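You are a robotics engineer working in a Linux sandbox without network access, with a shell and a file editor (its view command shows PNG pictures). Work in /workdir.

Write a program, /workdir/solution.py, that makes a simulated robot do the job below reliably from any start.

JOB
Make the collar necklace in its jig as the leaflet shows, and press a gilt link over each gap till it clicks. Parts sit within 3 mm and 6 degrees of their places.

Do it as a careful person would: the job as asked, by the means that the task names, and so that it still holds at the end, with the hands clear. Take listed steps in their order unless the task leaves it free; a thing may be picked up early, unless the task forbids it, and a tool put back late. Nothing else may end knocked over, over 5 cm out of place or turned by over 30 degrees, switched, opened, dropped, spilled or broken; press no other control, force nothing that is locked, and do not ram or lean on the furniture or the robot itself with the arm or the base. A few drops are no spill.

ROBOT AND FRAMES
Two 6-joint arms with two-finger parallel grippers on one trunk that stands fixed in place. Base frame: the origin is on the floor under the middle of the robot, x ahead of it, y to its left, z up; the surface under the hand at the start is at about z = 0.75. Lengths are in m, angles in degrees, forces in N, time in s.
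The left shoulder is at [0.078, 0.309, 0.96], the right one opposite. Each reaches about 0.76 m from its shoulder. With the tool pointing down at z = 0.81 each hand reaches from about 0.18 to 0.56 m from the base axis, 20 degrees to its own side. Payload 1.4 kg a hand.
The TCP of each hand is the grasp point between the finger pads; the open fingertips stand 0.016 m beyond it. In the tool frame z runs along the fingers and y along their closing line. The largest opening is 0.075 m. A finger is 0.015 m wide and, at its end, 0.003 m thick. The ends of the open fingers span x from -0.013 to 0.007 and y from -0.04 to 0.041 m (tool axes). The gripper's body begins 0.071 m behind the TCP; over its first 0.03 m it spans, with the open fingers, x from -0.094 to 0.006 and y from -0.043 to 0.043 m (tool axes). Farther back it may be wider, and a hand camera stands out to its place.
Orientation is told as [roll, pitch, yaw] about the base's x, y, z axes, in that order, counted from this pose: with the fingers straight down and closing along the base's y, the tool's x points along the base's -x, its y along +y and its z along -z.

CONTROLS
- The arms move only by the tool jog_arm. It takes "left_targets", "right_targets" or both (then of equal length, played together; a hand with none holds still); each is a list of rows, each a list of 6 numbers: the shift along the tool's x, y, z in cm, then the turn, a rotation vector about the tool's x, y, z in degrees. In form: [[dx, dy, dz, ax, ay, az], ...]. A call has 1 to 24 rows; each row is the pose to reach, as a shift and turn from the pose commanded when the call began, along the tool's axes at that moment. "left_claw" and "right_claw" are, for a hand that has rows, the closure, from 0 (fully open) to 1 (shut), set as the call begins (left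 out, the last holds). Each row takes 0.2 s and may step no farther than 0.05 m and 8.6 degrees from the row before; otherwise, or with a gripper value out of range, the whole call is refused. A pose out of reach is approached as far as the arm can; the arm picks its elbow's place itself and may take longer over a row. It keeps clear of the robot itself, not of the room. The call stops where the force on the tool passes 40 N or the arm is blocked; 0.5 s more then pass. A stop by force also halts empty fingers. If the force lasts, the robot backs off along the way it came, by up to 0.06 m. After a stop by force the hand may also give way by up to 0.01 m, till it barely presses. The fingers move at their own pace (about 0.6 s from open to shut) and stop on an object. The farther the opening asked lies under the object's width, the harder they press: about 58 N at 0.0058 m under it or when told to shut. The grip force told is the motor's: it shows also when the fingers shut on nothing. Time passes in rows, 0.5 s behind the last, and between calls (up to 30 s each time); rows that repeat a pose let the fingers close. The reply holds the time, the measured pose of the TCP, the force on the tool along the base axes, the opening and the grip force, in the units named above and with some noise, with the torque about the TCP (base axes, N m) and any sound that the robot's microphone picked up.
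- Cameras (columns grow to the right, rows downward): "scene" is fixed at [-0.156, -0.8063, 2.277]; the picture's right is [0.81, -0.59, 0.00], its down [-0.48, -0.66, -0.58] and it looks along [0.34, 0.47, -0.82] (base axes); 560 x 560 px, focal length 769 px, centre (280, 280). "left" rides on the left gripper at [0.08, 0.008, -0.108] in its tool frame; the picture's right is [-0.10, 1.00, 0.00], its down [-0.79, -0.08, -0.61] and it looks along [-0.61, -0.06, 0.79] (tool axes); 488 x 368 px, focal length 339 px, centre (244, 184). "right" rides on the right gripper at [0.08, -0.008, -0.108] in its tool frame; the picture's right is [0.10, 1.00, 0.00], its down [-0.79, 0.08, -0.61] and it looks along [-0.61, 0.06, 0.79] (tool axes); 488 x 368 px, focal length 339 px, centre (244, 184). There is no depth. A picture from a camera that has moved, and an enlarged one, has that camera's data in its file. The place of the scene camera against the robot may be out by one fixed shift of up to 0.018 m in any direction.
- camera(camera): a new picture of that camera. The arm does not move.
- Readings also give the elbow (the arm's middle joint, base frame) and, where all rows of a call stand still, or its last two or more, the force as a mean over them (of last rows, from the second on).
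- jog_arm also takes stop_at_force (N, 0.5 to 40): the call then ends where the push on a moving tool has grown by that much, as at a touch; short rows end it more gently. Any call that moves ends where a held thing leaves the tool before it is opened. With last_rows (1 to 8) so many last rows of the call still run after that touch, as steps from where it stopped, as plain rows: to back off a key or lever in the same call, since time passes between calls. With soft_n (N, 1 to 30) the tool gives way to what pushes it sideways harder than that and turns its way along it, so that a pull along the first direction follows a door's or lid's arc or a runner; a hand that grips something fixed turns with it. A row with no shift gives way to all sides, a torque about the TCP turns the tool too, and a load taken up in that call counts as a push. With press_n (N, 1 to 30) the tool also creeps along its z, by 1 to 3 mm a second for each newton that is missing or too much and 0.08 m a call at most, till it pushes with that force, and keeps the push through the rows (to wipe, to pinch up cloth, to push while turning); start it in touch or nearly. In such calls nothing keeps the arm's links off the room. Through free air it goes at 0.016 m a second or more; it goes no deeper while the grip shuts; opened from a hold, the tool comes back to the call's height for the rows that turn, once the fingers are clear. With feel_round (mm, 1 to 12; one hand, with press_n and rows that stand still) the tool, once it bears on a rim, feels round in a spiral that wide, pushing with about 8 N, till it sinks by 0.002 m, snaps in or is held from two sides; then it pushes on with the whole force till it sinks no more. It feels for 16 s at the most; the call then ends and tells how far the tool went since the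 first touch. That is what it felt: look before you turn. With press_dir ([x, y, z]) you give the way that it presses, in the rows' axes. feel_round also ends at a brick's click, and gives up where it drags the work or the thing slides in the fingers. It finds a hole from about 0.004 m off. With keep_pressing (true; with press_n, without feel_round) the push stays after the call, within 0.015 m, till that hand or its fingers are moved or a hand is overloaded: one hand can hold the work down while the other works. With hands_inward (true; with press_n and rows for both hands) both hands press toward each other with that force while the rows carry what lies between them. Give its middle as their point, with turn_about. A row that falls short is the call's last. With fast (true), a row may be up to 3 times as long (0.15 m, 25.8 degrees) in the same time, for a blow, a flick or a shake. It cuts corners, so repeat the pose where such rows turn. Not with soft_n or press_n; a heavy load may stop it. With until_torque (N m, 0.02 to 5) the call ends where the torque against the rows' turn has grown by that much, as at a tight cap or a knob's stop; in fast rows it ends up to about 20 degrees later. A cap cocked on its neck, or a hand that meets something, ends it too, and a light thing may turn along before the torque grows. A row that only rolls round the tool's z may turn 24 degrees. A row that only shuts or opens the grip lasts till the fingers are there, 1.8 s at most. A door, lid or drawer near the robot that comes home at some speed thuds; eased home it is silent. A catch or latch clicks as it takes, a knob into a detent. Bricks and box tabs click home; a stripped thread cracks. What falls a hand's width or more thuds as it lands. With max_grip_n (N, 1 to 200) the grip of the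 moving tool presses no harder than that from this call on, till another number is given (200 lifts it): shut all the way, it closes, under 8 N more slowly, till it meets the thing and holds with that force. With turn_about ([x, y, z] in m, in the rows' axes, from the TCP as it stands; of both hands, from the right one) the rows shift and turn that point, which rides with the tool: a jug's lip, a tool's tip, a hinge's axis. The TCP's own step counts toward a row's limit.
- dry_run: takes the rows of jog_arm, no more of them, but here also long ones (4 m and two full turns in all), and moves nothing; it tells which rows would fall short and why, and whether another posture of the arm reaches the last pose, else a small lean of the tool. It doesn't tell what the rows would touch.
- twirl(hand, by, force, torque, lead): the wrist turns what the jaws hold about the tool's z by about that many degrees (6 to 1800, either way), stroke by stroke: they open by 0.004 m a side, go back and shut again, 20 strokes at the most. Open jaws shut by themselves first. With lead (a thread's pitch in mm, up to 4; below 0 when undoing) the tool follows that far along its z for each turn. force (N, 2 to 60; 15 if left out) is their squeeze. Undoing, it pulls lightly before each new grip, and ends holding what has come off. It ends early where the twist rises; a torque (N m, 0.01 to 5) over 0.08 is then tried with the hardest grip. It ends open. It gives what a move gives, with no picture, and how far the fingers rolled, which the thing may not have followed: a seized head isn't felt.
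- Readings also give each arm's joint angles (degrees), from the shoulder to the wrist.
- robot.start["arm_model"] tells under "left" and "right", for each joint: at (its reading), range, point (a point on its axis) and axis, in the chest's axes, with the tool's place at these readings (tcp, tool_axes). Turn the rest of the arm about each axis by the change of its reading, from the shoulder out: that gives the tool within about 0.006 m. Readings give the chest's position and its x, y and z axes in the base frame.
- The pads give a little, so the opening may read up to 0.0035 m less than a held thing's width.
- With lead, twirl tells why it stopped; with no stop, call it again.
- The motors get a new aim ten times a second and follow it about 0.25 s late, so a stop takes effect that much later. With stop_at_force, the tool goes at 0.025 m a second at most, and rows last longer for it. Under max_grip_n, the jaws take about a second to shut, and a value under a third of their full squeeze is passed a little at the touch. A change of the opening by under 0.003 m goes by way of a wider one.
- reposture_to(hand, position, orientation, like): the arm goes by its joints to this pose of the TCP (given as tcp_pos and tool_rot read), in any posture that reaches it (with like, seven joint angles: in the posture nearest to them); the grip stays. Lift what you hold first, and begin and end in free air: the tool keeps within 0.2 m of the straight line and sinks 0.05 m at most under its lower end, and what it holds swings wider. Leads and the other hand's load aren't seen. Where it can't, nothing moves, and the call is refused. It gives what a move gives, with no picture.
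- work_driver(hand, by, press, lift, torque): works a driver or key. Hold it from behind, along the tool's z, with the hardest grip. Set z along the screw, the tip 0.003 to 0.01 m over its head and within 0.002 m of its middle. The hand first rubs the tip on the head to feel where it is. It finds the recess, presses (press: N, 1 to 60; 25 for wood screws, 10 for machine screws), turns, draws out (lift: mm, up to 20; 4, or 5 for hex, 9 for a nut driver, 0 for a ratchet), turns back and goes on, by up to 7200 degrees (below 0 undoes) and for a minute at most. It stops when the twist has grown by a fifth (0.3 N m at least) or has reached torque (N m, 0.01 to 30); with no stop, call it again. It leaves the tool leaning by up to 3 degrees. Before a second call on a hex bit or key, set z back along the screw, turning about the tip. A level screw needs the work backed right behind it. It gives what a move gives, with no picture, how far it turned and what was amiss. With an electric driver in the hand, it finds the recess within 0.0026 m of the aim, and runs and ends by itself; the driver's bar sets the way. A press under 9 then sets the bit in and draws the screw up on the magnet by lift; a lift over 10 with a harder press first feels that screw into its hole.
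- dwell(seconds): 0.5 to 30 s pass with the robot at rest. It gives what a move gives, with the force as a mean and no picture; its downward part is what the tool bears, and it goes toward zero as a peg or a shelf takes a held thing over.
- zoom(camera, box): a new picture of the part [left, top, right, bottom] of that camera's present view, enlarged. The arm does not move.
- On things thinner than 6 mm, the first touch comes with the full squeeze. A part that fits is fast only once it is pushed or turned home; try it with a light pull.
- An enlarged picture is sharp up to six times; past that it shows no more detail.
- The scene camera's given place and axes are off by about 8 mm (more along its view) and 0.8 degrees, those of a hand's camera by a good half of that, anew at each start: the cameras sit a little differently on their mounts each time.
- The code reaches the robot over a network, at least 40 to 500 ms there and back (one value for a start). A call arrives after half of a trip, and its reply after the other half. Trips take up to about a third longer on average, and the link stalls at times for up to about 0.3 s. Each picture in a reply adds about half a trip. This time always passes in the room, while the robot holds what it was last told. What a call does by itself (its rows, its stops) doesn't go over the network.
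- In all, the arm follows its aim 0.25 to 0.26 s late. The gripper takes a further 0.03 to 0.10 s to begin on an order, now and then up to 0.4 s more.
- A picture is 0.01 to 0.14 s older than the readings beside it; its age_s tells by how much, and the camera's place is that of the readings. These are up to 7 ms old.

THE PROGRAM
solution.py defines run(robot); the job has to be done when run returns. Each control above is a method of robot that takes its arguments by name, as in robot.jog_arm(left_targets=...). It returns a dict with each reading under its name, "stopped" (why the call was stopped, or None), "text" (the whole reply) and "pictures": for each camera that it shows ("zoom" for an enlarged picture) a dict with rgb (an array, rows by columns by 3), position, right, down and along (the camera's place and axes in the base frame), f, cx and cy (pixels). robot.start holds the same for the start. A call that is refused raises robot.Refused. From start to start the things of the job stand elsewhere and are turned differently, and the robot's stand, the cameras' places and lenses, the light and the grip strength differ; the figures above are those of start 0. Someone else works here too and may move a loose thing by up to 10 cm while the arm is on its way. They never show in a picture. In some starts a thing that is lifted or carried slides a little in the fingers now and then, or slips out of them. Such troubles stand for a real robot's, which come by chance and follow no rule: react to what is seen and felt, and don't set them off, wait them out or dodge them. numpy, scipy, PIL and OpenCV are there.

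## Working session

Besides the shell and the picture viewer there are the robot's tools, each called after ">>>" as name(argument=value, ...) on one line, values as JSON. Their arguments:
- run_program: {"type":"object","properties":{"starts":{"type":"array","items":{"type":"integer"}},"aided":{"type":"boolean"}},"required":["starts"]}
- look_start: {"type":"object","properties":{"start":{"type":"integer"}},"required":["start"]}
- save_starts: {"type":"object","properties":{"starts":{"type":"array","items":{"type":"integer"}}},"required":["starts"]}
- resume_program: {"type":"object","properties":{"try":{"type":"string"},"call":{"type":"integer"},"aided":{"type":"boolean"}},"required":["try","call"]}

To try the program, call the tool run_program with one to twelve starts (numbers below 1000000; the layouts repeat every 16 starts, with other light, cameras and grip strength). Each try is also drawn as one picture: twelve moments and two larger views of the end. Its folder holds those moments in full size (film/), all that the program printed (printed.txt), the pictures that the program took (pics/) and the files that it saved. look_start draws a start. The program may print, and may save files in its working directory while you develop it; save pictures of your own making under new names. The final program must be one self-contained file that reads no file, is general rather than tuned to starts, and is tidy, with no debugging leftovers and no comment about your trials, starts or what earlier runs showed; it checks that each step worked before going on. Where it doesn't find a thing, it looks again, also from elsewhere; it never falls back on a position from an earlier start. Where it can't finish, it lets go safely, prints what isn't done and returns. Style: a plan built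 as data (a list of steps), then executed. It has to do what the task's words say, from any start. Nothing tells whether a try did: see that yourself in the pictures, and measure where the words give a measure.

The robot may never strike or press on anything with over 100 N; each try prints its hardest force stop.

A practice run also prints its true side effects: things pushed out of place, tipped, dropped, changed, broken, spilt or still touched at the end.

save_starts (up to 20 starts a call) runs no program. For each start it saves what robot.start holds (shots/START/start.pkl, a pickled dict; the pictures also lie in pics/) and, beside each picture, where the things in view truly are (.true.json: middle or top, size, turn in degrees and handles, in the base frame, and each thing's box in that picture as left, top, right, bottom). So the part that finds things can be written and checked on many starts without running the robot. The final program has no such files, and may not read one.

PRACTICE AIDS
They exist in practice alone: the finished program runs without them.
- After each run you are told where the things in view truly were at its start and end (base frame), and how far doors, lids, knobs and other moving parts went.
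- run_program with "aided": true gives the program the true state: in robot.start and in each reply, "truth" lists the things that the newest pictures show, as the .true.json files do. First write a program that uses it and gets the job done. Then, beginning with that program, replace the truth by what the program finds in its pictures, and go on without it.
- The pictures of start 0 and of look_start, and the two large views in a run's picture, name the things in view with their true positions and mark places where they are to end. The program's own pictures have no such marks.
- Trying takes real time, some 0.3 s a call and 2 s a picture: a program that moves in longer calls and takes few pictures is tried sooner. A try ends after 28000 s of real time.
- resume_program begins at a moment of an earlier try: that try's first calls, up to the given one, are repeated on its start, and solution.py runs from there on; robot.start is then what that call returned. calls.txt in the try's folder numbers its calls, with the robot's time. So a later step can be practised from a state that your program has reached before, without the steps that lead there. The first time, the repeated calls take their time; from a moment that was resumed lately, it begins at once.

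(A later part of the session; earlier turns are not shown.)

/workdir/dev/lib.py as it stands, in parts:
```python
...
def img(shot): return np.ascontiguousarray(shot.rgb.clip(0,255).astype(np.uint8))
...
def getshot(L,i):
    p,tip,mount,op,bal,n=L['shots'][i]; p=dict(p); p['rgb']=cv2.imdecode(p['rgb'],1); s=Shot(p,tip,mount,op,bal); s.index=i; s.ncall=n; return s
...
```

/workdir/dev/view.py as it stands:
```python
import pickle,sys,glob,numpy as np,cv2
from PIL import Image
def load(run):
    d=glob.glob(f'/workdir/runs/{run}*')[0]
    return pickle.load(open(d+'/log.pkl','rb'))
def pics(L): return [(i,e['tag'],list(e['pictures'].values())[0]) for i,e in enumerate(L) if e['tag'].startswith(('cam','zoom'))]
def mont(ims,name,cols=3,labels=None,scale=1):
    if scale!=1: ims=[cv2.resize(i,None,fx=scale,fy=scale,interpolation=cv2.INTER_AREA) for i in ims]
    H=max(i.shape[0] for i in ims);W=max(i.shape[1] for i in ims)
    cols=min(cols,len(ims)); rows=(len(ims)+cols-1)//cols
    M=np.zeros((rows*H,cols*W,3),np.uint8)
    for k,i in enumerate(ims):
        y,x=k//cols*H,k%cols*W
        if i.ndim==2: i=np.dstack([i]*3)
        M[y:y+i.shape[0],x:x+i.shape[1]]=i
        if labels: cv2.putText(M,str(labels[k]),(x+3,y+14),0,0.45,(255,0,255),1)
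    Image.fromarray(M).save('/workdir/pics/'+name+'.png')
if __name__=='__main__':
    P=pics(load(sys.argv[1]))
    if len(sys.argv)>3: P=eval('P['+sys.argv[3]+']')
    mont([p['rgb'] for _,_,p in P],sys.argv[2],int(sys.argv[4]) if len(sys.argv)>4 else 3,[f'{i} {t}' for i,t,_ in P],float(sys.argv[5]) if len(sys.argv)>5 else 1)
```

```bash
cd /workdir && cat src/d_arm.py src/e_bench.py src/z_dev.py dev/lib.py dev/ed.py
```

```text
# ------------------------------------------------------------------------------------------ an arm

# How an arm truly stands: its base in the work frame, errors of its joint readings, its give under
# its own weight, and the turn of its camera about the tip.
Errors = namedtuple('Errors', 'base joints sag camera')
ERROR_DOUBT = Errors(spread(np.array([300, 300, 12]), np.array([1, 1, 10])), np.r_[0.01, [2.5] * 5] * DEG,
                     np.array([0.1, 0.3, 0.3, 0.3, 0.3]) * DEG, np.full(3, 0.5 * DEG))
FRICTION = np.array([0.1, 0.32, 0.12, 0.18, 0.16, 0.18]) * DEG  # how far the joints stop short of their aim
BACKLASH = 0.13 * DEG  # of the first joint


class Arm:
    """Moves one arm by poses in the work frame and takes its camera's pictures."""

    def __init__(self, robot, name, side):
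        self.robot, self.name, self.side = robot, name, side
        self.told_base = shift(0.06, 0.3 * side, 0.96)
        self.errors = Errors(*(np.zeros_like(doubt) for doubt in ERROR_DOUBT))
        self.balance = np.ones(3)
        self.slack = 0.0
        self.sounds = []
        self.joints = self.aim = self.told_joints(self.told_tip(robot.start))
        self.read(robot.start)
        self.mount = self.told_mount = inv(self.told_tip(robot.start)) @ self.told_camera(robot.start['pictures'][name])

    # -- readings

    def told_tip(self, reply):
        tcp = shift(*reply[self.name + '_tcp_pos'])
        tcp[:3, :3] = Rotation.from_euler('xyz', reply[self.name + '_tool_rot'], degrees=True).as_matrix()
        return tcp @ turn(Y, np.pi) @ TIP_FROM_TCP

    @staticmethod
    def told_camera(picture):
        pose = shift(*picture['position'])
        pose[:3, :3] = Rotation.from_matrix(np.c_[picture['right'], picture['down'], picture['along']]).as_matrix()
        return pose

    def told_joints(self, tip):
        return arm_joints(inv(self.told_base) @ tip)

    def note_joints(self, joints):
        self.slack = np.clip(self.slack + joints[0] - self.joints[0], -BACKLASH, BACKLASH)
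        self.joints = joints

    def read(self, reply):
        self.note_joints(self.told_joints(self.told_tip(reply)))
        self.opening = reply[self.name + '_grip_width']
        self.force = np.array(reply[self.name + '_wrist_force'])

    # -- the calibrated model

    @property
    def base(self):
        return nudged(self.told_base, self.errors.base)

    @property
    def posture(self):
        """The joint readings without the backlash."""
        return self.joints - np.eye(6)[0] * self.slack

    @property
    def tip(self):
        return self.tip_at(self.posture)

    @property
    def camera_mount(self):
        return nudged(np.eye(4), np.r_[0, 0, 0, self.errors.camera]) @ self.mount

    def sag_at(self, joints):
        return np.insert(self.errors.sag * gravity_torques(joints), 0, 0, axis=-1)

    def tip_at(self, joints):
        return self.base @ arm_frames(joints + self.errors.joints + self.sag_at(joints))[-1]

    def joints_for(self, tips):
        joints = arm_joints(inv(self.base) @ tips) - self.errors.joints
        return joints - self.sag_at(joints)

    def ease(self, tips):
        """How far the joints stay from their limits at these poses; below zero they are out of reach."""
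        joints = arm_joints(inv(self.base) @ tips) - self.errors.joints
        return np.minimum(joints - JOINT_LOW, JOINT_HIGH - joints).min(-1)

    def body_gap(self, relief, tips):
        return relief.gap(carried(self.base, arm_points(arm_joints(inv(self.base) @ tips))), 4).min(-1)

    def calibrate(self, sightings):
        """Fits the arm's errors to sightings: a posture, the jig's pose in the camera and how firm that is."""
        postures, seen, firmness = (np.array(column) for column in zip(*sightings))
        doubt = np.concatenate(ERROR_DOUBT)
        weights = np.linalg.cholesky(inv(inv(firmness) + np.diag(spread(0.3, 0.06) ** 2)))

        def misfit(scaled):
            self.errors = Errors(*np.split(scaled * doubt, np.cumsum([len(d) for d in ERROR_DOUBT])[:-1]))
            jigs = self.tip_at(postures) @ self.camera_mount @ seen
            return np.r_[np.ravel([motion_between(JIG, jig) @ w for jig, w in zip(jigs, weights)]), scaled]

        rough = least_squares(misfit, np.concatenate(self.errors) / doubt, method='lm', max_nfev=200)
        misfit(least_squares(misfit, rough.x, loss='cauchy', f_scale=3, max_nfev=8).x)

    # -- motion

    def play(self, postures, opening=None, **options):
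        """Runs through a list of postures; tells whether the robot let it run to the end."""
        if opening is not None:
            options[self.name + '_claw'] = float(np.clip(1 - opening / WIDEST, 0, 1))
        for first in range(0, len(postures), 24):
            chunk = np.array([self.aim, *postures[first:first + 24]])
            tcps = arm_frames(chunk)[-1] @ inv(TIP_FROM_TCP)
            rows = [motion_between(np.eye(4), step) / spread(10, 1) for step in inv(tcps[0]) @ tcps[1:]]
            reply = self.robot.jog_arm(**{self.name + '_targets': np.array(rows).tolist()}, **options)
            self.read(reply)
            self.sounds += [word for word in ('click', 'thud') if word in reply['text']]
            if reply['stopped'] or 'commanded pose is now' in reply['text']:
                self.aim = self.joints
                return False
            self.aim = chunk[-1]
        return True

    def sweep(self, path, pace=1.0, opening=None):
        """Follows a finely divided path of postures, starting and ending gently."""
        tips = arm_frames(path)[-1]
        steps = np.array([motion_between(a, b) for a, b in zip(tips, tips[1:])])
        effort = np.maximum(norm(steps[:, :3], axis=1) / 0.044, norm(steps[:, 3:], axis=1) / (7.8 * DEG))
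        progress = np.r_[0, np.cumsum(np.maximum(effort, abs(np.diff(path, axis=0)).max(1) / (12 * DEG)))]
        rows = np.arange(int(progress[-1] / pace) + 3)
        marks = np.cumsum(np.minimum(np.minimum(rows, rows[::-1]) + 1, 3))
        postures = np.array([np.interp(marks / marks[-1] * progress[-1], progress, q) for q in path.T]).T
        if not self.play([*postures, postures[-1]], opening):
            raise Setback(f'the {self.name} arm was stopped on its way')

    def travel(self, goal, relief, opening=None, load=None):
        """Goes to a posture by the smallest detour that clears everything; load: points of a held part."""
        part = np.linspace(0, 1, 61)[:, None]
        hump = np.minimum(5 * np.minimum(part, 1 - part), 1)
        openings = {self.opening, self.opening if opening is None else opening}
        best, best_path = -np.inf, None
        for lift, fold in itertools.product((0, 2, 4, 7, 11, 16, 24, 35), (0, 0.8, -0.6)):
            path = self.aim + (goal - self.aim) * part + hump * lift * DEG * np.array([0, -1, fold, 0, 0, 0])
            tips = self.tip_at(path)
            gaps = [self.body_gap(relief, tips)] + [hand_gap(relief, tips, o, 4) for o in openings]
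            if load is not None:
                gaps.append(relief.gap(carried(tips, load), 4).min(-1))
            gap = np.min(gaps, axis=0)
            from_ends = [norm(tips[:, :3, 3] - tips[end, :3, 3], axis=1) for end in (0, -1)]
            wanted = np.minimum(gap[0] + 0.1 * from_ends[0], gap[-1] + 0.1 * from_ends[1]).clip(None, 0.018)
            spare = (gap - wanted).min()
            if spare > best:
                best, best_path = spare, path
            if spare > -2 * MM:
                break
        self.sweep(best_path, 1.0 if load is None else 0.8, opening)

    def slide(self, tip, step=5 * MM, opening=None, bias=0.0):
        """Goes straight to a pose, aiming past it by the joints' friction; tells whether it ran freely."""
        start = self.tip
        motion = motion_between(start, tip)
        count = max(2, int(np.ceil(max(norm(motion[:3]) / step, norm(motion[3:]) / (4 * DEG)))))
        postures = self.joints_for(np.array([nudged(start, motion * (k + 1) / count) for k in range(count)]))
        way = ((postures - self.posture) / (0.1 * DEG)).clip(-1, 1)
        postures[:, 0] += way[:, 0] * BACKLASH + (1 - abs(way[:, 0])) * self.slack
        return self.play(postures + way * FRICTION + bias, opening)

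    def settle(self, tip, level_mm=0.7, height_mm=1.0, tries=8):
        """Corrects the hand's place until it is within the tolerances; tells whether it got there."""
        bias = np.zeros(6)
        for attempt in range(tries + 1):
            miss = (tip[:3, 3] - self.tip[:3, 3]) / MM
            if norm(miss[:2]) < level_mm and abs(miss[Z]) < height_mm:
                return True
            if attempt == tries or not self.slide(tip, bias=bias):
                return False
            bias += (0.35 * (self.joints_for(tip) - self.posture)).clip(-0.1 * DEG, 0.1 * DEG)

    def set_jaws(self, opening, **options):
        self.play([self.aim] * 3, opening, **options)

    # -- pictures

    def shoot(self, point=None, width=0.1):
        """A picture: the whole view, or enlarged to so many metres round a point."""
        if point is None:
            reply = self.robot.camera(camera=self.name)
        else:
            whole = self.robot.start['pictures'][self.name]
            seen = carried(inv(self.tip @ self.camera_mount), point[None])[0]
            size = np.array(whole['rgb'].shape[1::-1])
            half = size / 2 * np.clip(width * whole['f'] / seen[Z] / size[0], 0.2, 0.95)
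            middle = np.clip(seen[:2] / seen[Z] * whole['f'] + [whole['cx'], whole['cy']], half, size - half)
            reply = self.robot.zoom(camera=self.name, box=[int(v) for v in np.r_[middle - half, middle + half]])
        picture, = reply['pictures'].values()
        self.note_joints(self.told_joints(self.told_camera(picture) @ inv(self.told_mount)))
        return Shot(picture, self.tip, self.camera_mount, self.opening, self.balance)

    def viewpoints(self, point, relief, distances, slants, rolls=(0,), above=0.3, room=0.02):
        """Free poses that show a point beyond the fingertips, with the direction from it to the camera."""
        bearing, slant, roll, distance = grid(np.arange(-180, 180, 15), slants, rolls, distances)
        cameras = (shift(*point) @ turn(Z, (bearing + 90) * DEG) @ turn(X, np.pi - slant * DEG)
                   @ turn(Z, roll * DEG) @ shift(z=-distance) @ turn(X, -above))
        tips = cameras @ inv(self.camera_mount)
        tips = tips[self.ease(tips) > 2 * DEG]
        gaps = [self.body_gap(relief, tips)] + [hand_gap(relief, tips, opening, 4) for opening in (0, WIDEST)]
        tips = tips[np.min(gaps, axis=0) > room]
        return tips, (tips @ self.camera_mount)[:, :3, 3] - point


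# ------------------------------------------------------------------------- getting to know the bench

class Bench:
    """Both arms, what is known of the things on the table, and the ways to find out more."""

    def __init__(self, robot):
        self.left, self.right = self.arms = Arm(robot, 'left', 1), Arm(robot, 'right', -1)
        self.parts = []
        self.active = None
        self.ground = None

    def relief(self, without=None):
        return self.ground.with_parts(part for part in self.parts if part is not without)

    def park(self, arm):
        """Takes an arm up and out to its own side."""
        rest = np.array([60 * arm.side, -8, 108, 76, 0, 0]) * DEG
        if self.ground is None:
            arm.sweep(np.linspace(arm.aim, rest, 40))
        else:
            arm.travel(rest, self.relief())

    def take_turn(self, arm):
        if self.active not in (None, arm):
            self.park(self.active)
        self.active = arm

    def calibrate(self):
        for arm in self.arms:
            self.park(arm)
        for arm in self.arms:
            self.take_turn(arm)
            sightings = [self.first_sighting(arm)]
            tried = [arm.posture]
            while len(sightings) < 11 and len(tried) < 24:
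                arm.calibrate(sightings)
                self.ground = Relief.of_bench(arm.base @ inv(arm.told_base))
                if len(sightings) >= 4 and arm.mount is arm.told_mount:
                    self.find_fingers(arm)
                room = 0.06 if arm.mount is arm.told_mount else 0.03
                tips, _ = arm.viewpoints(JIG[:3, 3], self.ground, (0.22, 0.28, 0.35, 0.43), (5, 20, 35, 45, 55),
                                         (-30, 0, 30), 0.25, room)
                postures = arm.joints_for(tips)
                novelty = norm((postures[:, None] - tried) * [2.5, 1.5, 1, 1, 1, 0.6], axis=2).min(1)
                tried.append(postures[novelty.argmax()])
                arm.travel(tried[-1], self.ground)
                shot = arm.shoot()
                fit = search_jig(shot, JIG, 0.06, np.arange(-10, 11, 5) * DEG)
                if fit.matched > max(50, 0.5 * fit.in_sight):
                    sightings.append((arm.posture, inv(shot.pose) @ fit.pose, fit.stiffness))
            if len(sightings) < 7 or arm.mount is arm.told_mount:
                raise Setback(f'the {arm.name} camera does not show the jig and the fingers well enough')
            arm.calibrate(sightings)
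            arm.sightings = sightings

    def first_sighting(self, arm):
        """Looks for the jig from high above the table ahead, and takes the colour balance from its wood."""
        for x, y in ((0.43, 0), (0.5, -0.08), (0.35, 0.08), (0.5, 0.15), (0.35, -0.15)):
            point = np.array([x, y, JIG_Z])
            tips, _ = arm.viewpoints(point, Relief(np.zeros(Relief.CELLS, np.float32)), (0.42, 0.46), (35, 42, 50),
                                     above=0.2)
            postures = arm.joints_for(tips)
            arm.sweep(np.linspace(arm.aim, postures[arm.ease(tips).argmax()], 40), opening=0.0)
            shot = arm.shoot()
            fit = search_jig(shot, shift(*point), 0.16, np.arange(-20, 20, 5) * DEG)
            turned = [refine(fit.pose @ turn(Z, k * 40 * DEG), spread(5, 2), [shot], rim_edges, (1.5,))
                      for k in (0, 1, -1)]
            fit = max(turned, key=lambda f: f.matched - 0.5 * f.in_sight + 4 * (f is turned[0]))
            if fit.matched > max(50, 0.5 * fit.in_sight):
                wood = sample(shot.rgb, shot.project(carried(fit.pose, level(circle(0.08, 99), 0)))[None])
                colour = np.median(wood[likeness('wood', wood) > 0.5], axis=0)
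                arm.balance = np.array([1.11, 1, 0.77]) * colour[1] / colour
                arm.errors = arm.errors._replace(base=motion_between(arm.told_base, JIG @ inv(fit.pose) @ arm.told_base))
                return arm.posture, inv(shot.pose) @ fit.pose, fit.stiffness
        raise Setback(f'the {arm.name} camera does not find the jig')

    def find_fingers(self, arm):
        """Measures where the fingertips are in the camera, against the bright wood of the jig."""
        tips, views = arm.viewpoints(JIG[:3, 3], self.ground, (0.2, 0.22, 0.25, 0.3), (20, 30, 40, 50, 60),
                                     above=0.08, room=0.025)
        cost = norm(views, axis=1) / unit(views)[:, Z] ** 0.5
        arm.travel(arm.joints_for(tips[cost.argmin()]), self.ground)
        shots = []
        for opening in (0.06, 0.04, 0.02):
            arm.set_jaws(opening)
            shot = arm.shoot(carried(arm.tip, np.array([[0, 0, -0.01]]))[0], 0.11)
            shot.pose, shot.free = arm.told_mount, np.ones_like(shot.free)
            shots.append(shot)

        def find_edges(shot, pose, reach):
            fingers = Shape(finger_solids(shot.opening, 1), None, None)
            return outline_edges(shot, pose, reach, 'finger', fingers, lambda p, _: p[:, Z] < pose[Z, 3] - 0.016)

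        fit = refine(np.eye(4), spread(10, 0.01), shots, find_edges, (12, 8, 6, 4, 2, 1.5, 1, 0.6))
        if fit.matched > 0.6 * fit.in_sight:
            arm.mount = inv(fit.pose) @ arm.told_mount
        arm.set_jaws(0.0)


# ===== DEV LOGGING
import pickle, time, traceback
np.set_printoptions(linewidth=200, suppress=True, precision=2)
LOG = dict(calls=[], shots=[], notes=[], fits=[], states=[])
def mm(v): return np.r_[v[:3] / MM, v[3:] / DEG]
def note(*a):
    LOG['notes'].append(f"[{len(LOG['calls'])}/{len(LOG['shots'])}] " + ' '.join(str(x) for x in a))
class Spy:
    def __init__(s, robot):
        s.robot = robot; s.start = robot.start; s.Refused = robot.Refused; LOG['start'] = robot.start; s.truth = robot.start.get('truth')
    def __getattr__(s, name):
        def call(**k):
            r = getattr(s.robot, name)(**k)
            if r.get('truth'): s.truth = r['truth']
            LOG['calls'].append((name, k, {a: b for a, b in r.items() if a != 'pictures'})); s.last = r
            return r
        return call
_shot_init = Shot.__init__
def _init(s, picture, tip, mount, opening, balance):
    _shot_init(s, picture, tip, mount, opening, balance); s.index = len(LOG['shots'])
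    p = dict(picture); p['rgb'] = cv2.imencode('.png', picture['rgb'])[1]
    LOG['shots'].append((p, tip, mount, opening, balance, len(LOG['calls'])))
Shot.__init__ = _init
_refine = refine
def refine(guess, doubt, shots, find_edges, reaches_mm, prior=None):
    f = _refine(guess, doubt, shots, find_edges, reaches_mm, prior)
    import sys
    fr = sys._getframe(1); kind = fr.f_locals.get('kind') if fr.f_code.co_name == 'fit_part' else None
    who = (fr.f_back if kind else fr).f_code.co_name
    LOG['fits'].append(dict(who=who, kind=kind, shots=[s.index for s in shots], cams=[s.pose for s in shots], guess=guess, pose=f.pose, matched=f.matched, n=f.in_sight))
    return f
def dump():
    pickle.dump(LOG, open('log.pkl', 'wb')); open('notes.txt', 'w').write('\n'.join(LOG['notes']) + '\n')
def run(robot):
    try: main(Spy(robot))
    except Exception: note(traceback.format_exc()); print(traceback.format_exc()[-400:])
    finally: dump()
import glob,pickle,sys,time
exec(''.join(open(f).read() for f in sorted(glob.glob('/workdir/src/[a-y]_*.py'))))
from view import load,pics,mont
np.set_printoptions(linewidth=200,suppress=True,precision=2)
def toolpose(e,h):
    T=shift(*e[h+'_tcp_pos']); T[:3,:3]=Rotation.from_euler('xyz',e[h+'_tool_rot'],degrees=True).as_matrix()@np.diag([-1,1,-1]); return T@TIP_FROM_TCP
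def campose(p):
    T=shift(*p['position']); T[:3,:3]=Rotation.from_matrix(np.array([p['right'],p['down'],p['along']]).T).as_matrix(); return T
def dots(im,u,col,k=1):
    for p in u: cv2.circle(im,(int(round((p[0]+.5)*k*4-2)),int(round((p[1]+.5)*k*4-2))),3,col,-1,cv2.LINE_AA,2)
def img(shot): return np.ascontiguousarray(shot.rgb.clip(0,255).astype(np.uint8))
def mm(v): return np.r_[v[:3]/MM,v[3:]/DEG]
def getshot(L,i):
    p,tip,mount,op,bal,n=L['shots'][i]; p=dict(p); p['rgb']=cv2.imdecode(p['rgb'],1); s=Shot(p,tip,mount,op,bal); s.index=i; s.ncall=n; return s
def overlay(s,kind,pose,im=None,col=(0,255,255)):
    im=img(s) if im is None else im
    dots(im,s.project(outline_probes(s,SHAPES[kind],pose)[0]) if kind else s.project(carried(pose,RIMS.mean(1))),col); return im
def crop(im,c,r):
    c=np.clip(c,0,[im.shape[1],im.shape[0]]).astype(int); return cv2.copyMakeBorder(im,r,r,r,r,0)[c[1]:c[1]+2*r,c[0]:c[0]+2*r]
def sub(f,*pairs):
    import glob
    p=glob.glob('/workdir/src/'+f+'_*.py')[0]; s=open(p).read()
    for a,b in zip(pairs[::2],pairs[1::2]):
        assert s.count(a)==1,(s.count(a),a); s=s.replace(a,b)
    open(p,'w').write(s)
```

View /workdir/start0/pics/000_scene.png

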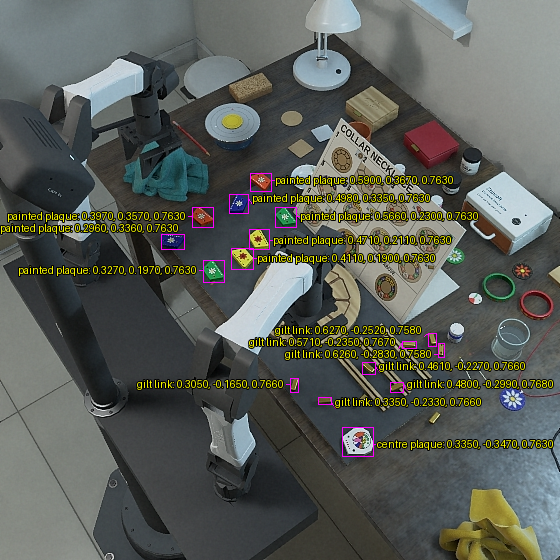

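```bash
cd /workdir && ls dev pics runs | head -150; cat dev/x1.py dev/t10.py dev/view.py dev/chk.py
```

```text
dev:
D.pkl
Olink.pkl
Oplaque.pkl
V.pkl
base.py
c1.py
c2.py
c3.py
c4.py
cal.pkl
chk.py
e1.py
e2.py
e3.py
e4.py
e5.py
e6.py
e7.py
ed.py
f1.py
g1.py
g2.py
g3.py
kin.py
kin0.py
lib.py
plot.py
t1.py
t10.py
t11.py
t2.py
t3.py
t4.py
t5.py
t6.py
t7.py
t8.py
t9.py
view.py
vis0.py
x1.py

pics:
a.png
b.png
c.png
m0.png
m1.png

runs:
002_start1
003_start0
004_start7
005_start14
006_start0
006_start14
006_start2
007_start0
007_start14
007_start2
008_start10
009_start17
009_start18
009_start19
009_start20
009_start21
009_start22
009_start23
009_start24
009_start25
009_start27
009_start28
009_start29
010_start0
010_start2
010_start7
011_start0
011_start7
012_start17
012_start18
012_start23
012_start30
def main(robot):
    b=Bench(robot); truth=robot.start['truth']; b.calibrate()
    J=[t for c in LOG['calls'] for t in c[2].get('truth') or [] if t['name']=='necklace jig']
    J=np.array(J[0]['centre'])*[1,1,0] if J else None
    for arm in b.arms:
        note(arm.name,'J',J,mm(arm.errors.base),arm.errors.joints/DEG,arm.errors.sag/DEG,arm.errors.camera/DEG,(arm.mount-arm.told_mount)[:3,3]/MM)
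        for q,K in arm.sightings: note('  ',(q/DEG).round(),mm(motion_between(JIG,arm.tip_at(q)@arm.camera_mount@K)))
        LOG['states'].append((arm.name,arm.sightings,arm.mount,tuple(arm.errors)))
    if J is None: J=np.r_[-(b.left.errors.base[:2]+b.right.errors.base[:2])/2,0]; J=((J-[.011,0,0])/.05).round()*.05+[.011,0,0]
    LOG['J']=J; LOG['looks']=[]
    for arm in b.arms[::-1]:
        b.take_turn(arm)
        tips,views=arm.viewpoints(JIG[:3,3],b.ground,(.2,.24),(30,45,55))
        arm.travel(arm.joints_for(tips[arm.ease(tips).argmax()]),b.ground,.07)
        for d in (.5,.3,-.15,-.15,-.15,-.15,-.3,.15,.15,.15,.15):
            arm.play([arm.aim+np.eye(6)[0]*d*DEG]*2); s=arm.shoot(); f=refine(JIG,spread(5,np.array([.01,.01,1])),[s],rim_edges,(4,2,1.2))
            note('lash',(arm.joints/DEG)[0].round(2),round(arm.slack/DEG,2),mm(motion_between(JIG,f.pose)),round(f.matched),f.in_sight)
        for t in truth:
            if ('painted' in t['name'])!=(arm is b.left) or not ('plaque' in t['name'] or 'link' in t['name']): continue
            P=np.array(t['centre'])-J; first=None; idx=[]
            for sl in (15,50):
                tips,views=arm.viewpoints(P,b.ground,(.2,.24,.28),(15,30,45,55),room=.028)
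                if not len(tips): note('noview',P); continue
                Q=arm.joints_for(tips); v=unit(views)
                cost=abs(np.arccos(v[:,2])/DEG-sl)/15+norm(Q-arm.aim,axis=1)*.5+norm(views,axis=1)*10
                if first is not None: cost+=3*(v@first).clip(.6,1)
                k=cost.argmin(); first=v[k]
                try: arm.travel(Q[k],b.ground)
                except Setback as e: note(e,robot.last['stopped'],robot.last['text'][:300])
                idx.append(arm.shoot(P,.14).index)
            LOG['looks'].append((t,P,idx))
from lib import *
D=pickle.load(open('D.pkl','rb')); g=Relief.of_bench(shift(-.6)); ims=[];lab=[];O=[]
for n,(st,kind,t,P,sh) in enumerate(D):
    if (kind=='link')!=(sys.argv[1]=='link') or not sh: continue
    spot=P+[.003,-.003,0]; spot[2]=min(g.height(P),.758); t0=time.time(); f=recognise(kind,spot,sh,g.hides); T=f.pose
    yaw=np.degrees(np.arctan2(T[1,0],T[0,0])); tilt=np.degrees(np.arccos(T[2,2]))
    print(n,st,kind,(P/MM).round(),((T[:3,3]-P)/MM).round(1),round((yaw-t['yaw']+180)%360-180,1),t['tilt'],round(tilt,1),round(f.matched/f.in_sight,2),f.in_sight); O.append((n,T))
    for s in sh:
        ims.append(crop(overlay(s,kind,T),s.project(T[:3,3]),90 if kind=="link" else 150)); lab.append(n)
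print(time.time()-t0); pickle.dump(O,open(f'O{sys.argv[1]}.pkl','wb'))
sel=eval(sys.argv[2]) if len(sys.argv)>2 else lab; mont([i for i,l in zip(ims,lab) if l in sel],"a",int(sys.argv[3]),[l for l in lab if l in sel],float(sys.argv[4]))
import pickle,sys,glob,numpy as np,cv2
from PIL import Image
def load(run):
    d=glob.glob(f'/workdir/runs/{run}*')[0]
    return pickle.load(open(d+'/log.pkl','rb'))
def pics(L): return [(i,e['tag'],list(e['pictures'].values())[0]) for i,e in enumerate(L) if e['tag'].startswith(('cam','zoom'))]
def mont(ims,name,cols=3,labels=None,scale=1):
    if scale!=1: ims=[cv2.resize(i,None,fx=scale,fy=scale,interpolation=cv2.INTER_AREA) for i in ims]
    H=max(i.shape[0] for i in ims);W=max(i.shape[1] for i in ims)
    cols=min(cols,len(ims)); rows=(len(ims)+cols-1)//cols
    M=np.zeros((rows*H,cols*W,3),np.uint8)
    for k,i in enumerate(ims):
        y,x=k//cols*H,k%cols*W
        if i.ndim==2: i=np.dstack([i]*3)
        M[y:y+i.shape[0],x:x+i.shape[1]]=i
        if labels: cv2.putText(M,str(labels[k]),(x+3,y+14),0,0.45,(255,0,255),1)
    Image.fromarray(M).save('/workdir/pics/'+name+'.png')
if __name__=='__main__':
    P=pics(load(sys.argv[1]))
    if len(sys.argv)>3: P=eval('P['+sys.argv[3]+']')
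    mont([p['rgb'] for _,_,p in P],sys.argv[2],int(sys.argv[4]) if len(sys.argv)>4 else 3,[f'{i} {t}' for i,t,_ in P],float(sys.argv[5]) if len(sys.argv)>5 else 1)
from lib import *
import re
for run in sys.argv[1:]:
  L=load(run); C={h:toolpose(L['start'],h)@inv(TIP_FROM_TCP) for h in('left','right')}; last={h:0 for h in C}; seen=set()
  for i,(n,k,r) in enumerate(L['calls']):
    if n!='jog_arm': continue
    odd=[l for l in r['text'].split('\n') if not re.match('clock|left|right|chest|truth',l)]
    for h in C:
        if h+'_targets' in k:
            C[h]=C[h]@nudged(np.eye(4),np.array(k[h+'_targets'][-1])*spread(10,1)); m=mm(motion_between(C[h],toolpose(r,h)@inv(TIP_FROM_TCP)))
            if (norm(m[:3])>8 and last[h]<8) or odd: print(run,i,h,m,r[h+'_joint angles'],len(k[h+'_targets']),r['clock'],odd[:3],[x for x in r if x not in L['calls'][0][2]])
            last[h]=norm(m[:3])
```

```bash
cd /workdir; ls runs/002_start1 runs/002_start1/pics | head -60; python3 -c "
import json;d=json.load(open('shots/0/pics/000_scene.true.json')) ;print(json.dumps(d)[:1500])"
```

```text
runs/002_start1:
pics

runs/002_start1/pics:
000_left.json
000_left.png
000_right.json
000_right.png
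000_scene.json
000_scene.png
{"time_s": 0.0, "things": [{"name": "centre plaque", "centre": [0.335, -0.347, 0.763], "size": [0.06, 0.057, 0.011], "yaw": -108.0, "tilt": 0, "foot_top_z": [0.758, 0.769], "box": [342, 427, 373, 456]}, {"name": "painted plaque", "centre": [0.397, 0.357, 0.763], "size": [0.06, 0.034, 0.011], "yaw": -82.0, "tilt": 0, "foot_top_z": [0.758, 0.769], "box": [192, 207, 213, 227]}, {"name": "painted plaque", "centre": [0.566, 0.23, 0.763], "size": [0.06, 0.034, 0.011], "yaw": -95.0, "tilt": 0, "foot_top_z": [0.758, 0.769], "box": [275, 207, 296, 227]}, {"name": "painted plaque", "centre": [0.296, 0.336, 0.763], "size": [0.06, 0.034, 0.011], "yaw": -46.0, "tilt": 0, "foot_top_z": [0.758, 0.769], "box": [161, 234, 184, 249]}, {"name": "painted plaque", "centre": [0.471, 0.211, 0.763], "size": [0.06, 0.034, 0.011], "yaw": -101.0, "tilt": 0, "foot_top_z": [0.758, 0.769], "box": [249, 229, 269, 249]}, {"name": "painted plaque", "centre": [0.411, 0.19, 0.763], "size": [0.06, 0.034, 0.011], "yaw": 90.0, "tilt": 0, "foot_top_z": [0.758, 0.769], "box": [231, 248, 253, 269]}, {"name": "painted plaque", "centre": [0.498, 0.335, 0.763], "size": [0.06, 0.034, 0.011], "yaw": 36.0, "tilt": 0, "foot_top_z": [0.758, 0.769], "box": [229, 194, 248, 213]}, {"name": "painted plaque", "centre": [0.327, 0.197, 0.763], "size": [0.06, 0.034, 0.011], "yaw": -94.0, "tilt": 0, "foot_top_z": [0.758, 0.769], "box": [203, 260, 224, 282]}, {"name": "painted plaque", "centre": [0.59, 0.367, 0.763], "size": [0.06, 0
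```

```bash
cd /workdir/dev && python3 t10.py link "[0,1,2,3,4,5,44,61]" 8 1 | tail -40
```

```text
9 17 link [ 121. -232.  766.] [0.8 0.3 4.4] 160.2 0 0.9 0.9 133
10 17 link [ 107. -356.  766.] [0.8 0.3 5.4] -20.5 0 1.4 0.95 131
11 17 link [  55. -231.  764.] [ 1.5 -1.5  0.6] -179.6 90 94.9 0.86 149
12 17 link [ -11. -283.  766.] [-0.   0.7  3.8] -19.6 0 2.7 0.96 124
13 17 link [-166. -209.  766.] [-1.3 -0.8  5.5] 158.6 0 2.9 0.97 129
14 17 link [  59. -379.  761.] [ 2.9 -1.6  0.9] 3.9 99 99.7 0.89 149
15 17 link [ -61. -217.  764.] [-3.9 -0.3  0.3] 0.5 90 86.9 0.89 147
23 18 link [ 154. -255.  758.] [-0.  -1.3  2.5] 164.4 0 85.7 0.82 50
24 18 link [  99. -359.  766.] [-0.7 -2.6  3.4] 158.3 0 1.6 0.85 107
25 18 link [  51. -267.  766.] [-1.1 -4.8  0.5] 158.7 0 2.2 0.97 63
26 18 link [ -48. -399.  758.] [  9. -15.  -2.] -40.0 180 90.0 nan 0
27 18 link [  31. -354.  766.] [-1.1 -2.7 -1.6] 160.5 0 90.0 0.92 15
28 18 link [-120. -324.  766.] [ 15.  -15.    4.5] -41.0 0 0.0 nan 0
29 18 link [ -89. -173.  766.] [-0.  -0.3  4.4] 159.6 0 0.8 0.97 109
30 18 link [  -9. -184.  766.] [ 0.1 -2.3 -4.2] -160.8 180 176.3 0.86 107
40 23 link [ 188. -346.  761.] [ 1.  -0.5 -0.7] 21.3 169 171.5 0.89 75
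41 23 link [ 100. -158.  768.] [1.3 0.3 4. ] 159.9 13 11.0 0.9 140
42 23 link [ 165. -236.  756.] [ 4.8 -0.3 -0. ] 179.6 90 92.1 0.92 143
43 23 link [-163. -142.  766.] [-1.6 -1.1  4.4] 158.5 0 1.2 0.9 131
44 23 link [ -73. -251.  766.] [-1.4 -1.5 -2.2] 18.9 180 12.2 0.87 115
45 23 link [  -2. -384.  758.] [-0.9 -1.4  5.1] -21.7 0 4.0 0.92 134
46 23 link [-124. -348.  766.] [-0.9 -0.5  3.8] 160.6 0 0.5 0.84 128
56 30 link [ 176. -236.  758.] [ 2.8 -2.1 -4.7] -159.2 180 177.2 0.99 148
57 30 link [  97. -156.  768.] [ 0.7 -0.3  3.4] 160.0 0 3.1 0.86 135
58 30 link [ 127. -354.  766.] [2.5 0.1 5.6] -20.3 0 6.6 0.65 139
59 30 link [  30. -180.  768.] [ 0.2 -1.1  4.7] 160.0 0 0.7 0.96 127
60 30 link [ -60. -306.  766.] [ 0.6 -2.   5.8] -21.0 0 1.1 0.89 132
61 30 link [-193. -160.  758.] [ 0.  -0.  -4.4] -160.2 180 2.5 0.73 116
62 30 link [  55. -327.  766.] [ 0.9 -0.7  4.5] -20.6 0 2.0 0.91 132
0.2730422019958496/workdir/dev/t10.py:7: RuntimeWarning: invalid value encountered in scalar divide
  print(n,st,kind,(P/MM).round(),((T[:3,3]-P)/MM).round(1),round((yaw-t['yaw']+180)%360-180,1),t['tilt'],round(tilt,1),round(f.matched/f.in_sight,2),f.in_sight); O.append((n,T))
```

```bash
cd /workdir/dev && python3 t10.py link "[9,10,11,14,40,41,44,57,59,61]" 7 1 > /dev/null 2>&1; ls ../runs/005_start14 ../runs/005_start14/pics | head -30; ls ../runs/003_start0/pics | head -30
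```

```text
../runs/005_start14:
calls.txt
film
film.png
log.pkl
pics
printed.txt
solution.py

../runs/005_start14/pics:
000_left.json
000_left.png
000_right.json
000_right.png
000_scene.json
000_scene.png
003_scene.json
003_scene.png
004_zoom.json
004_zoom.png
005_zoom.json
005_zoom.png
006_zoom.json
006_zoom.png
007_zoom.json
007_zoom.png
008_zoom.json
008_zoom.png
009_zoom.json
009_zoom.png
000_left.json
000_left.png
000_right.json
000_right.png
000_scene.json
000_scene.png
002_scene.json
002_scene.png
003_zoom.json
003_zoom.png
004_zoom.json
004_zoom.png
005_zoom.json
005_zoom.png
006_zoom.json
006_zoom.png
007_zoom.json
007_zoom.png
008_zoom.json
008_zoom.png
009_zoom.json
009_zoom.png
010_zoom.json
010_zoom.png
011_zoom.json
011_zoom.png
012_zoom.json
012_zoom.png
```

View /workdir/pics/a.png

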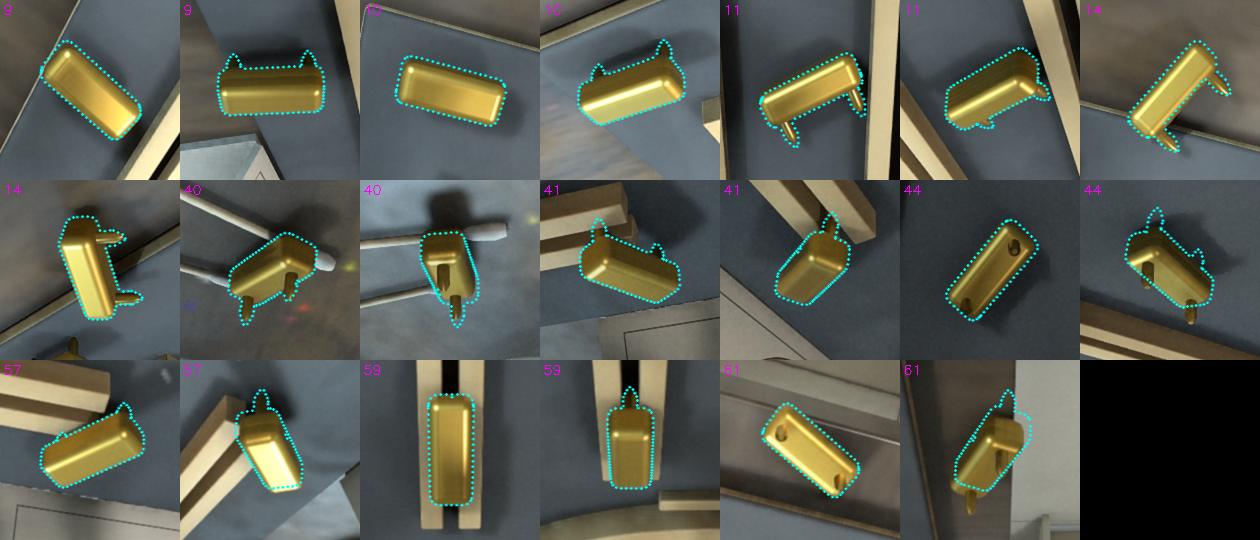

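```bash
cd /workdir/dev && python3 - <<'E'
from lib import *
L=load('005_start14'); P=pics(L); print([(i,t) for i,t,_ in P])
L3=load('003_start0'); P3=pics(L3); print([(i,t) for i,t,_ in P3])
L=load('012_start17')
ims=[img(getshot(L,i)) for i in (1,2,3,5,8,10)]
mont(ims,'a',3,None,0.8)
print(L['calls'][5][2]['text'])
E
```

```text
[(3, 'cam '), (4, 'zoom scene '), (5, 'zoom scene '), (6, 'zoom scene '), (7, 'zoom scene '), (8, 'zoom scene '), (9, 'zoom scene '), (10, 'zoom scene '), (13, 'cam '), (14, 'zoom right '), (17, 'cam '), (18, 'zoom right '), (20, 'zoom right '), (22, 'zoom right '), (24, 'zoom right '), (26, 'zoom right '), (29, 'zoom right '), (33, 'cam '), (34, 'zoom right '), (38, 'cam '), (39, 'zoom right ')]Traceback (most recent call last):
  File "<stdin>", line 3, in <module>
  File "/workdir/dev/view.py", line 5, in load
    return pickle.load(open(d+'/log.pkl','rb'))
                       ~~~~^^^^^^^^^^^^^^^^^^^
FileNotFoundError: [Errno 2] No such file or directory: '/workdir/runs/003_start0/log.pkl'
```

View /workdir/pics/a.png

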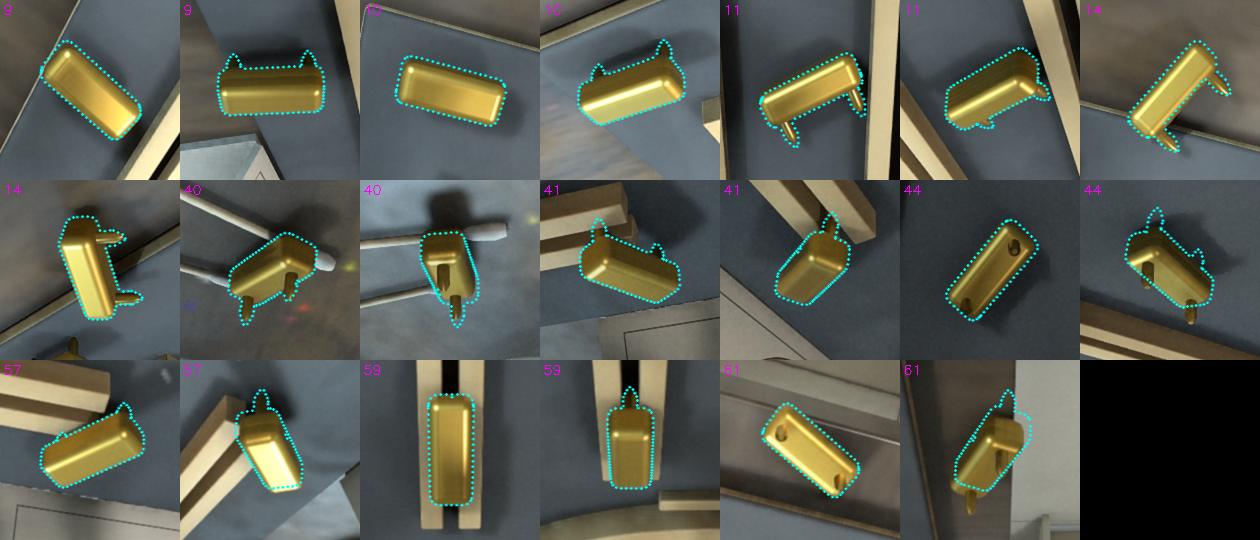

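```bash
cd /workdir/dev && python3 - <<'E'
from lib import *
L=load('005_start14'); P=pics(L)
a=[p['rgb'] for i,t,p in P if i in (14,18,20,34,39)]
L=load('012_start17')
ims=a+[img(getshot(L,i)) for i in (2,8,10)]
mont(ims,'a',4,None,0.7)
print(L['calls'][5][2]['text'][:900])
E
```

```text
taken
```

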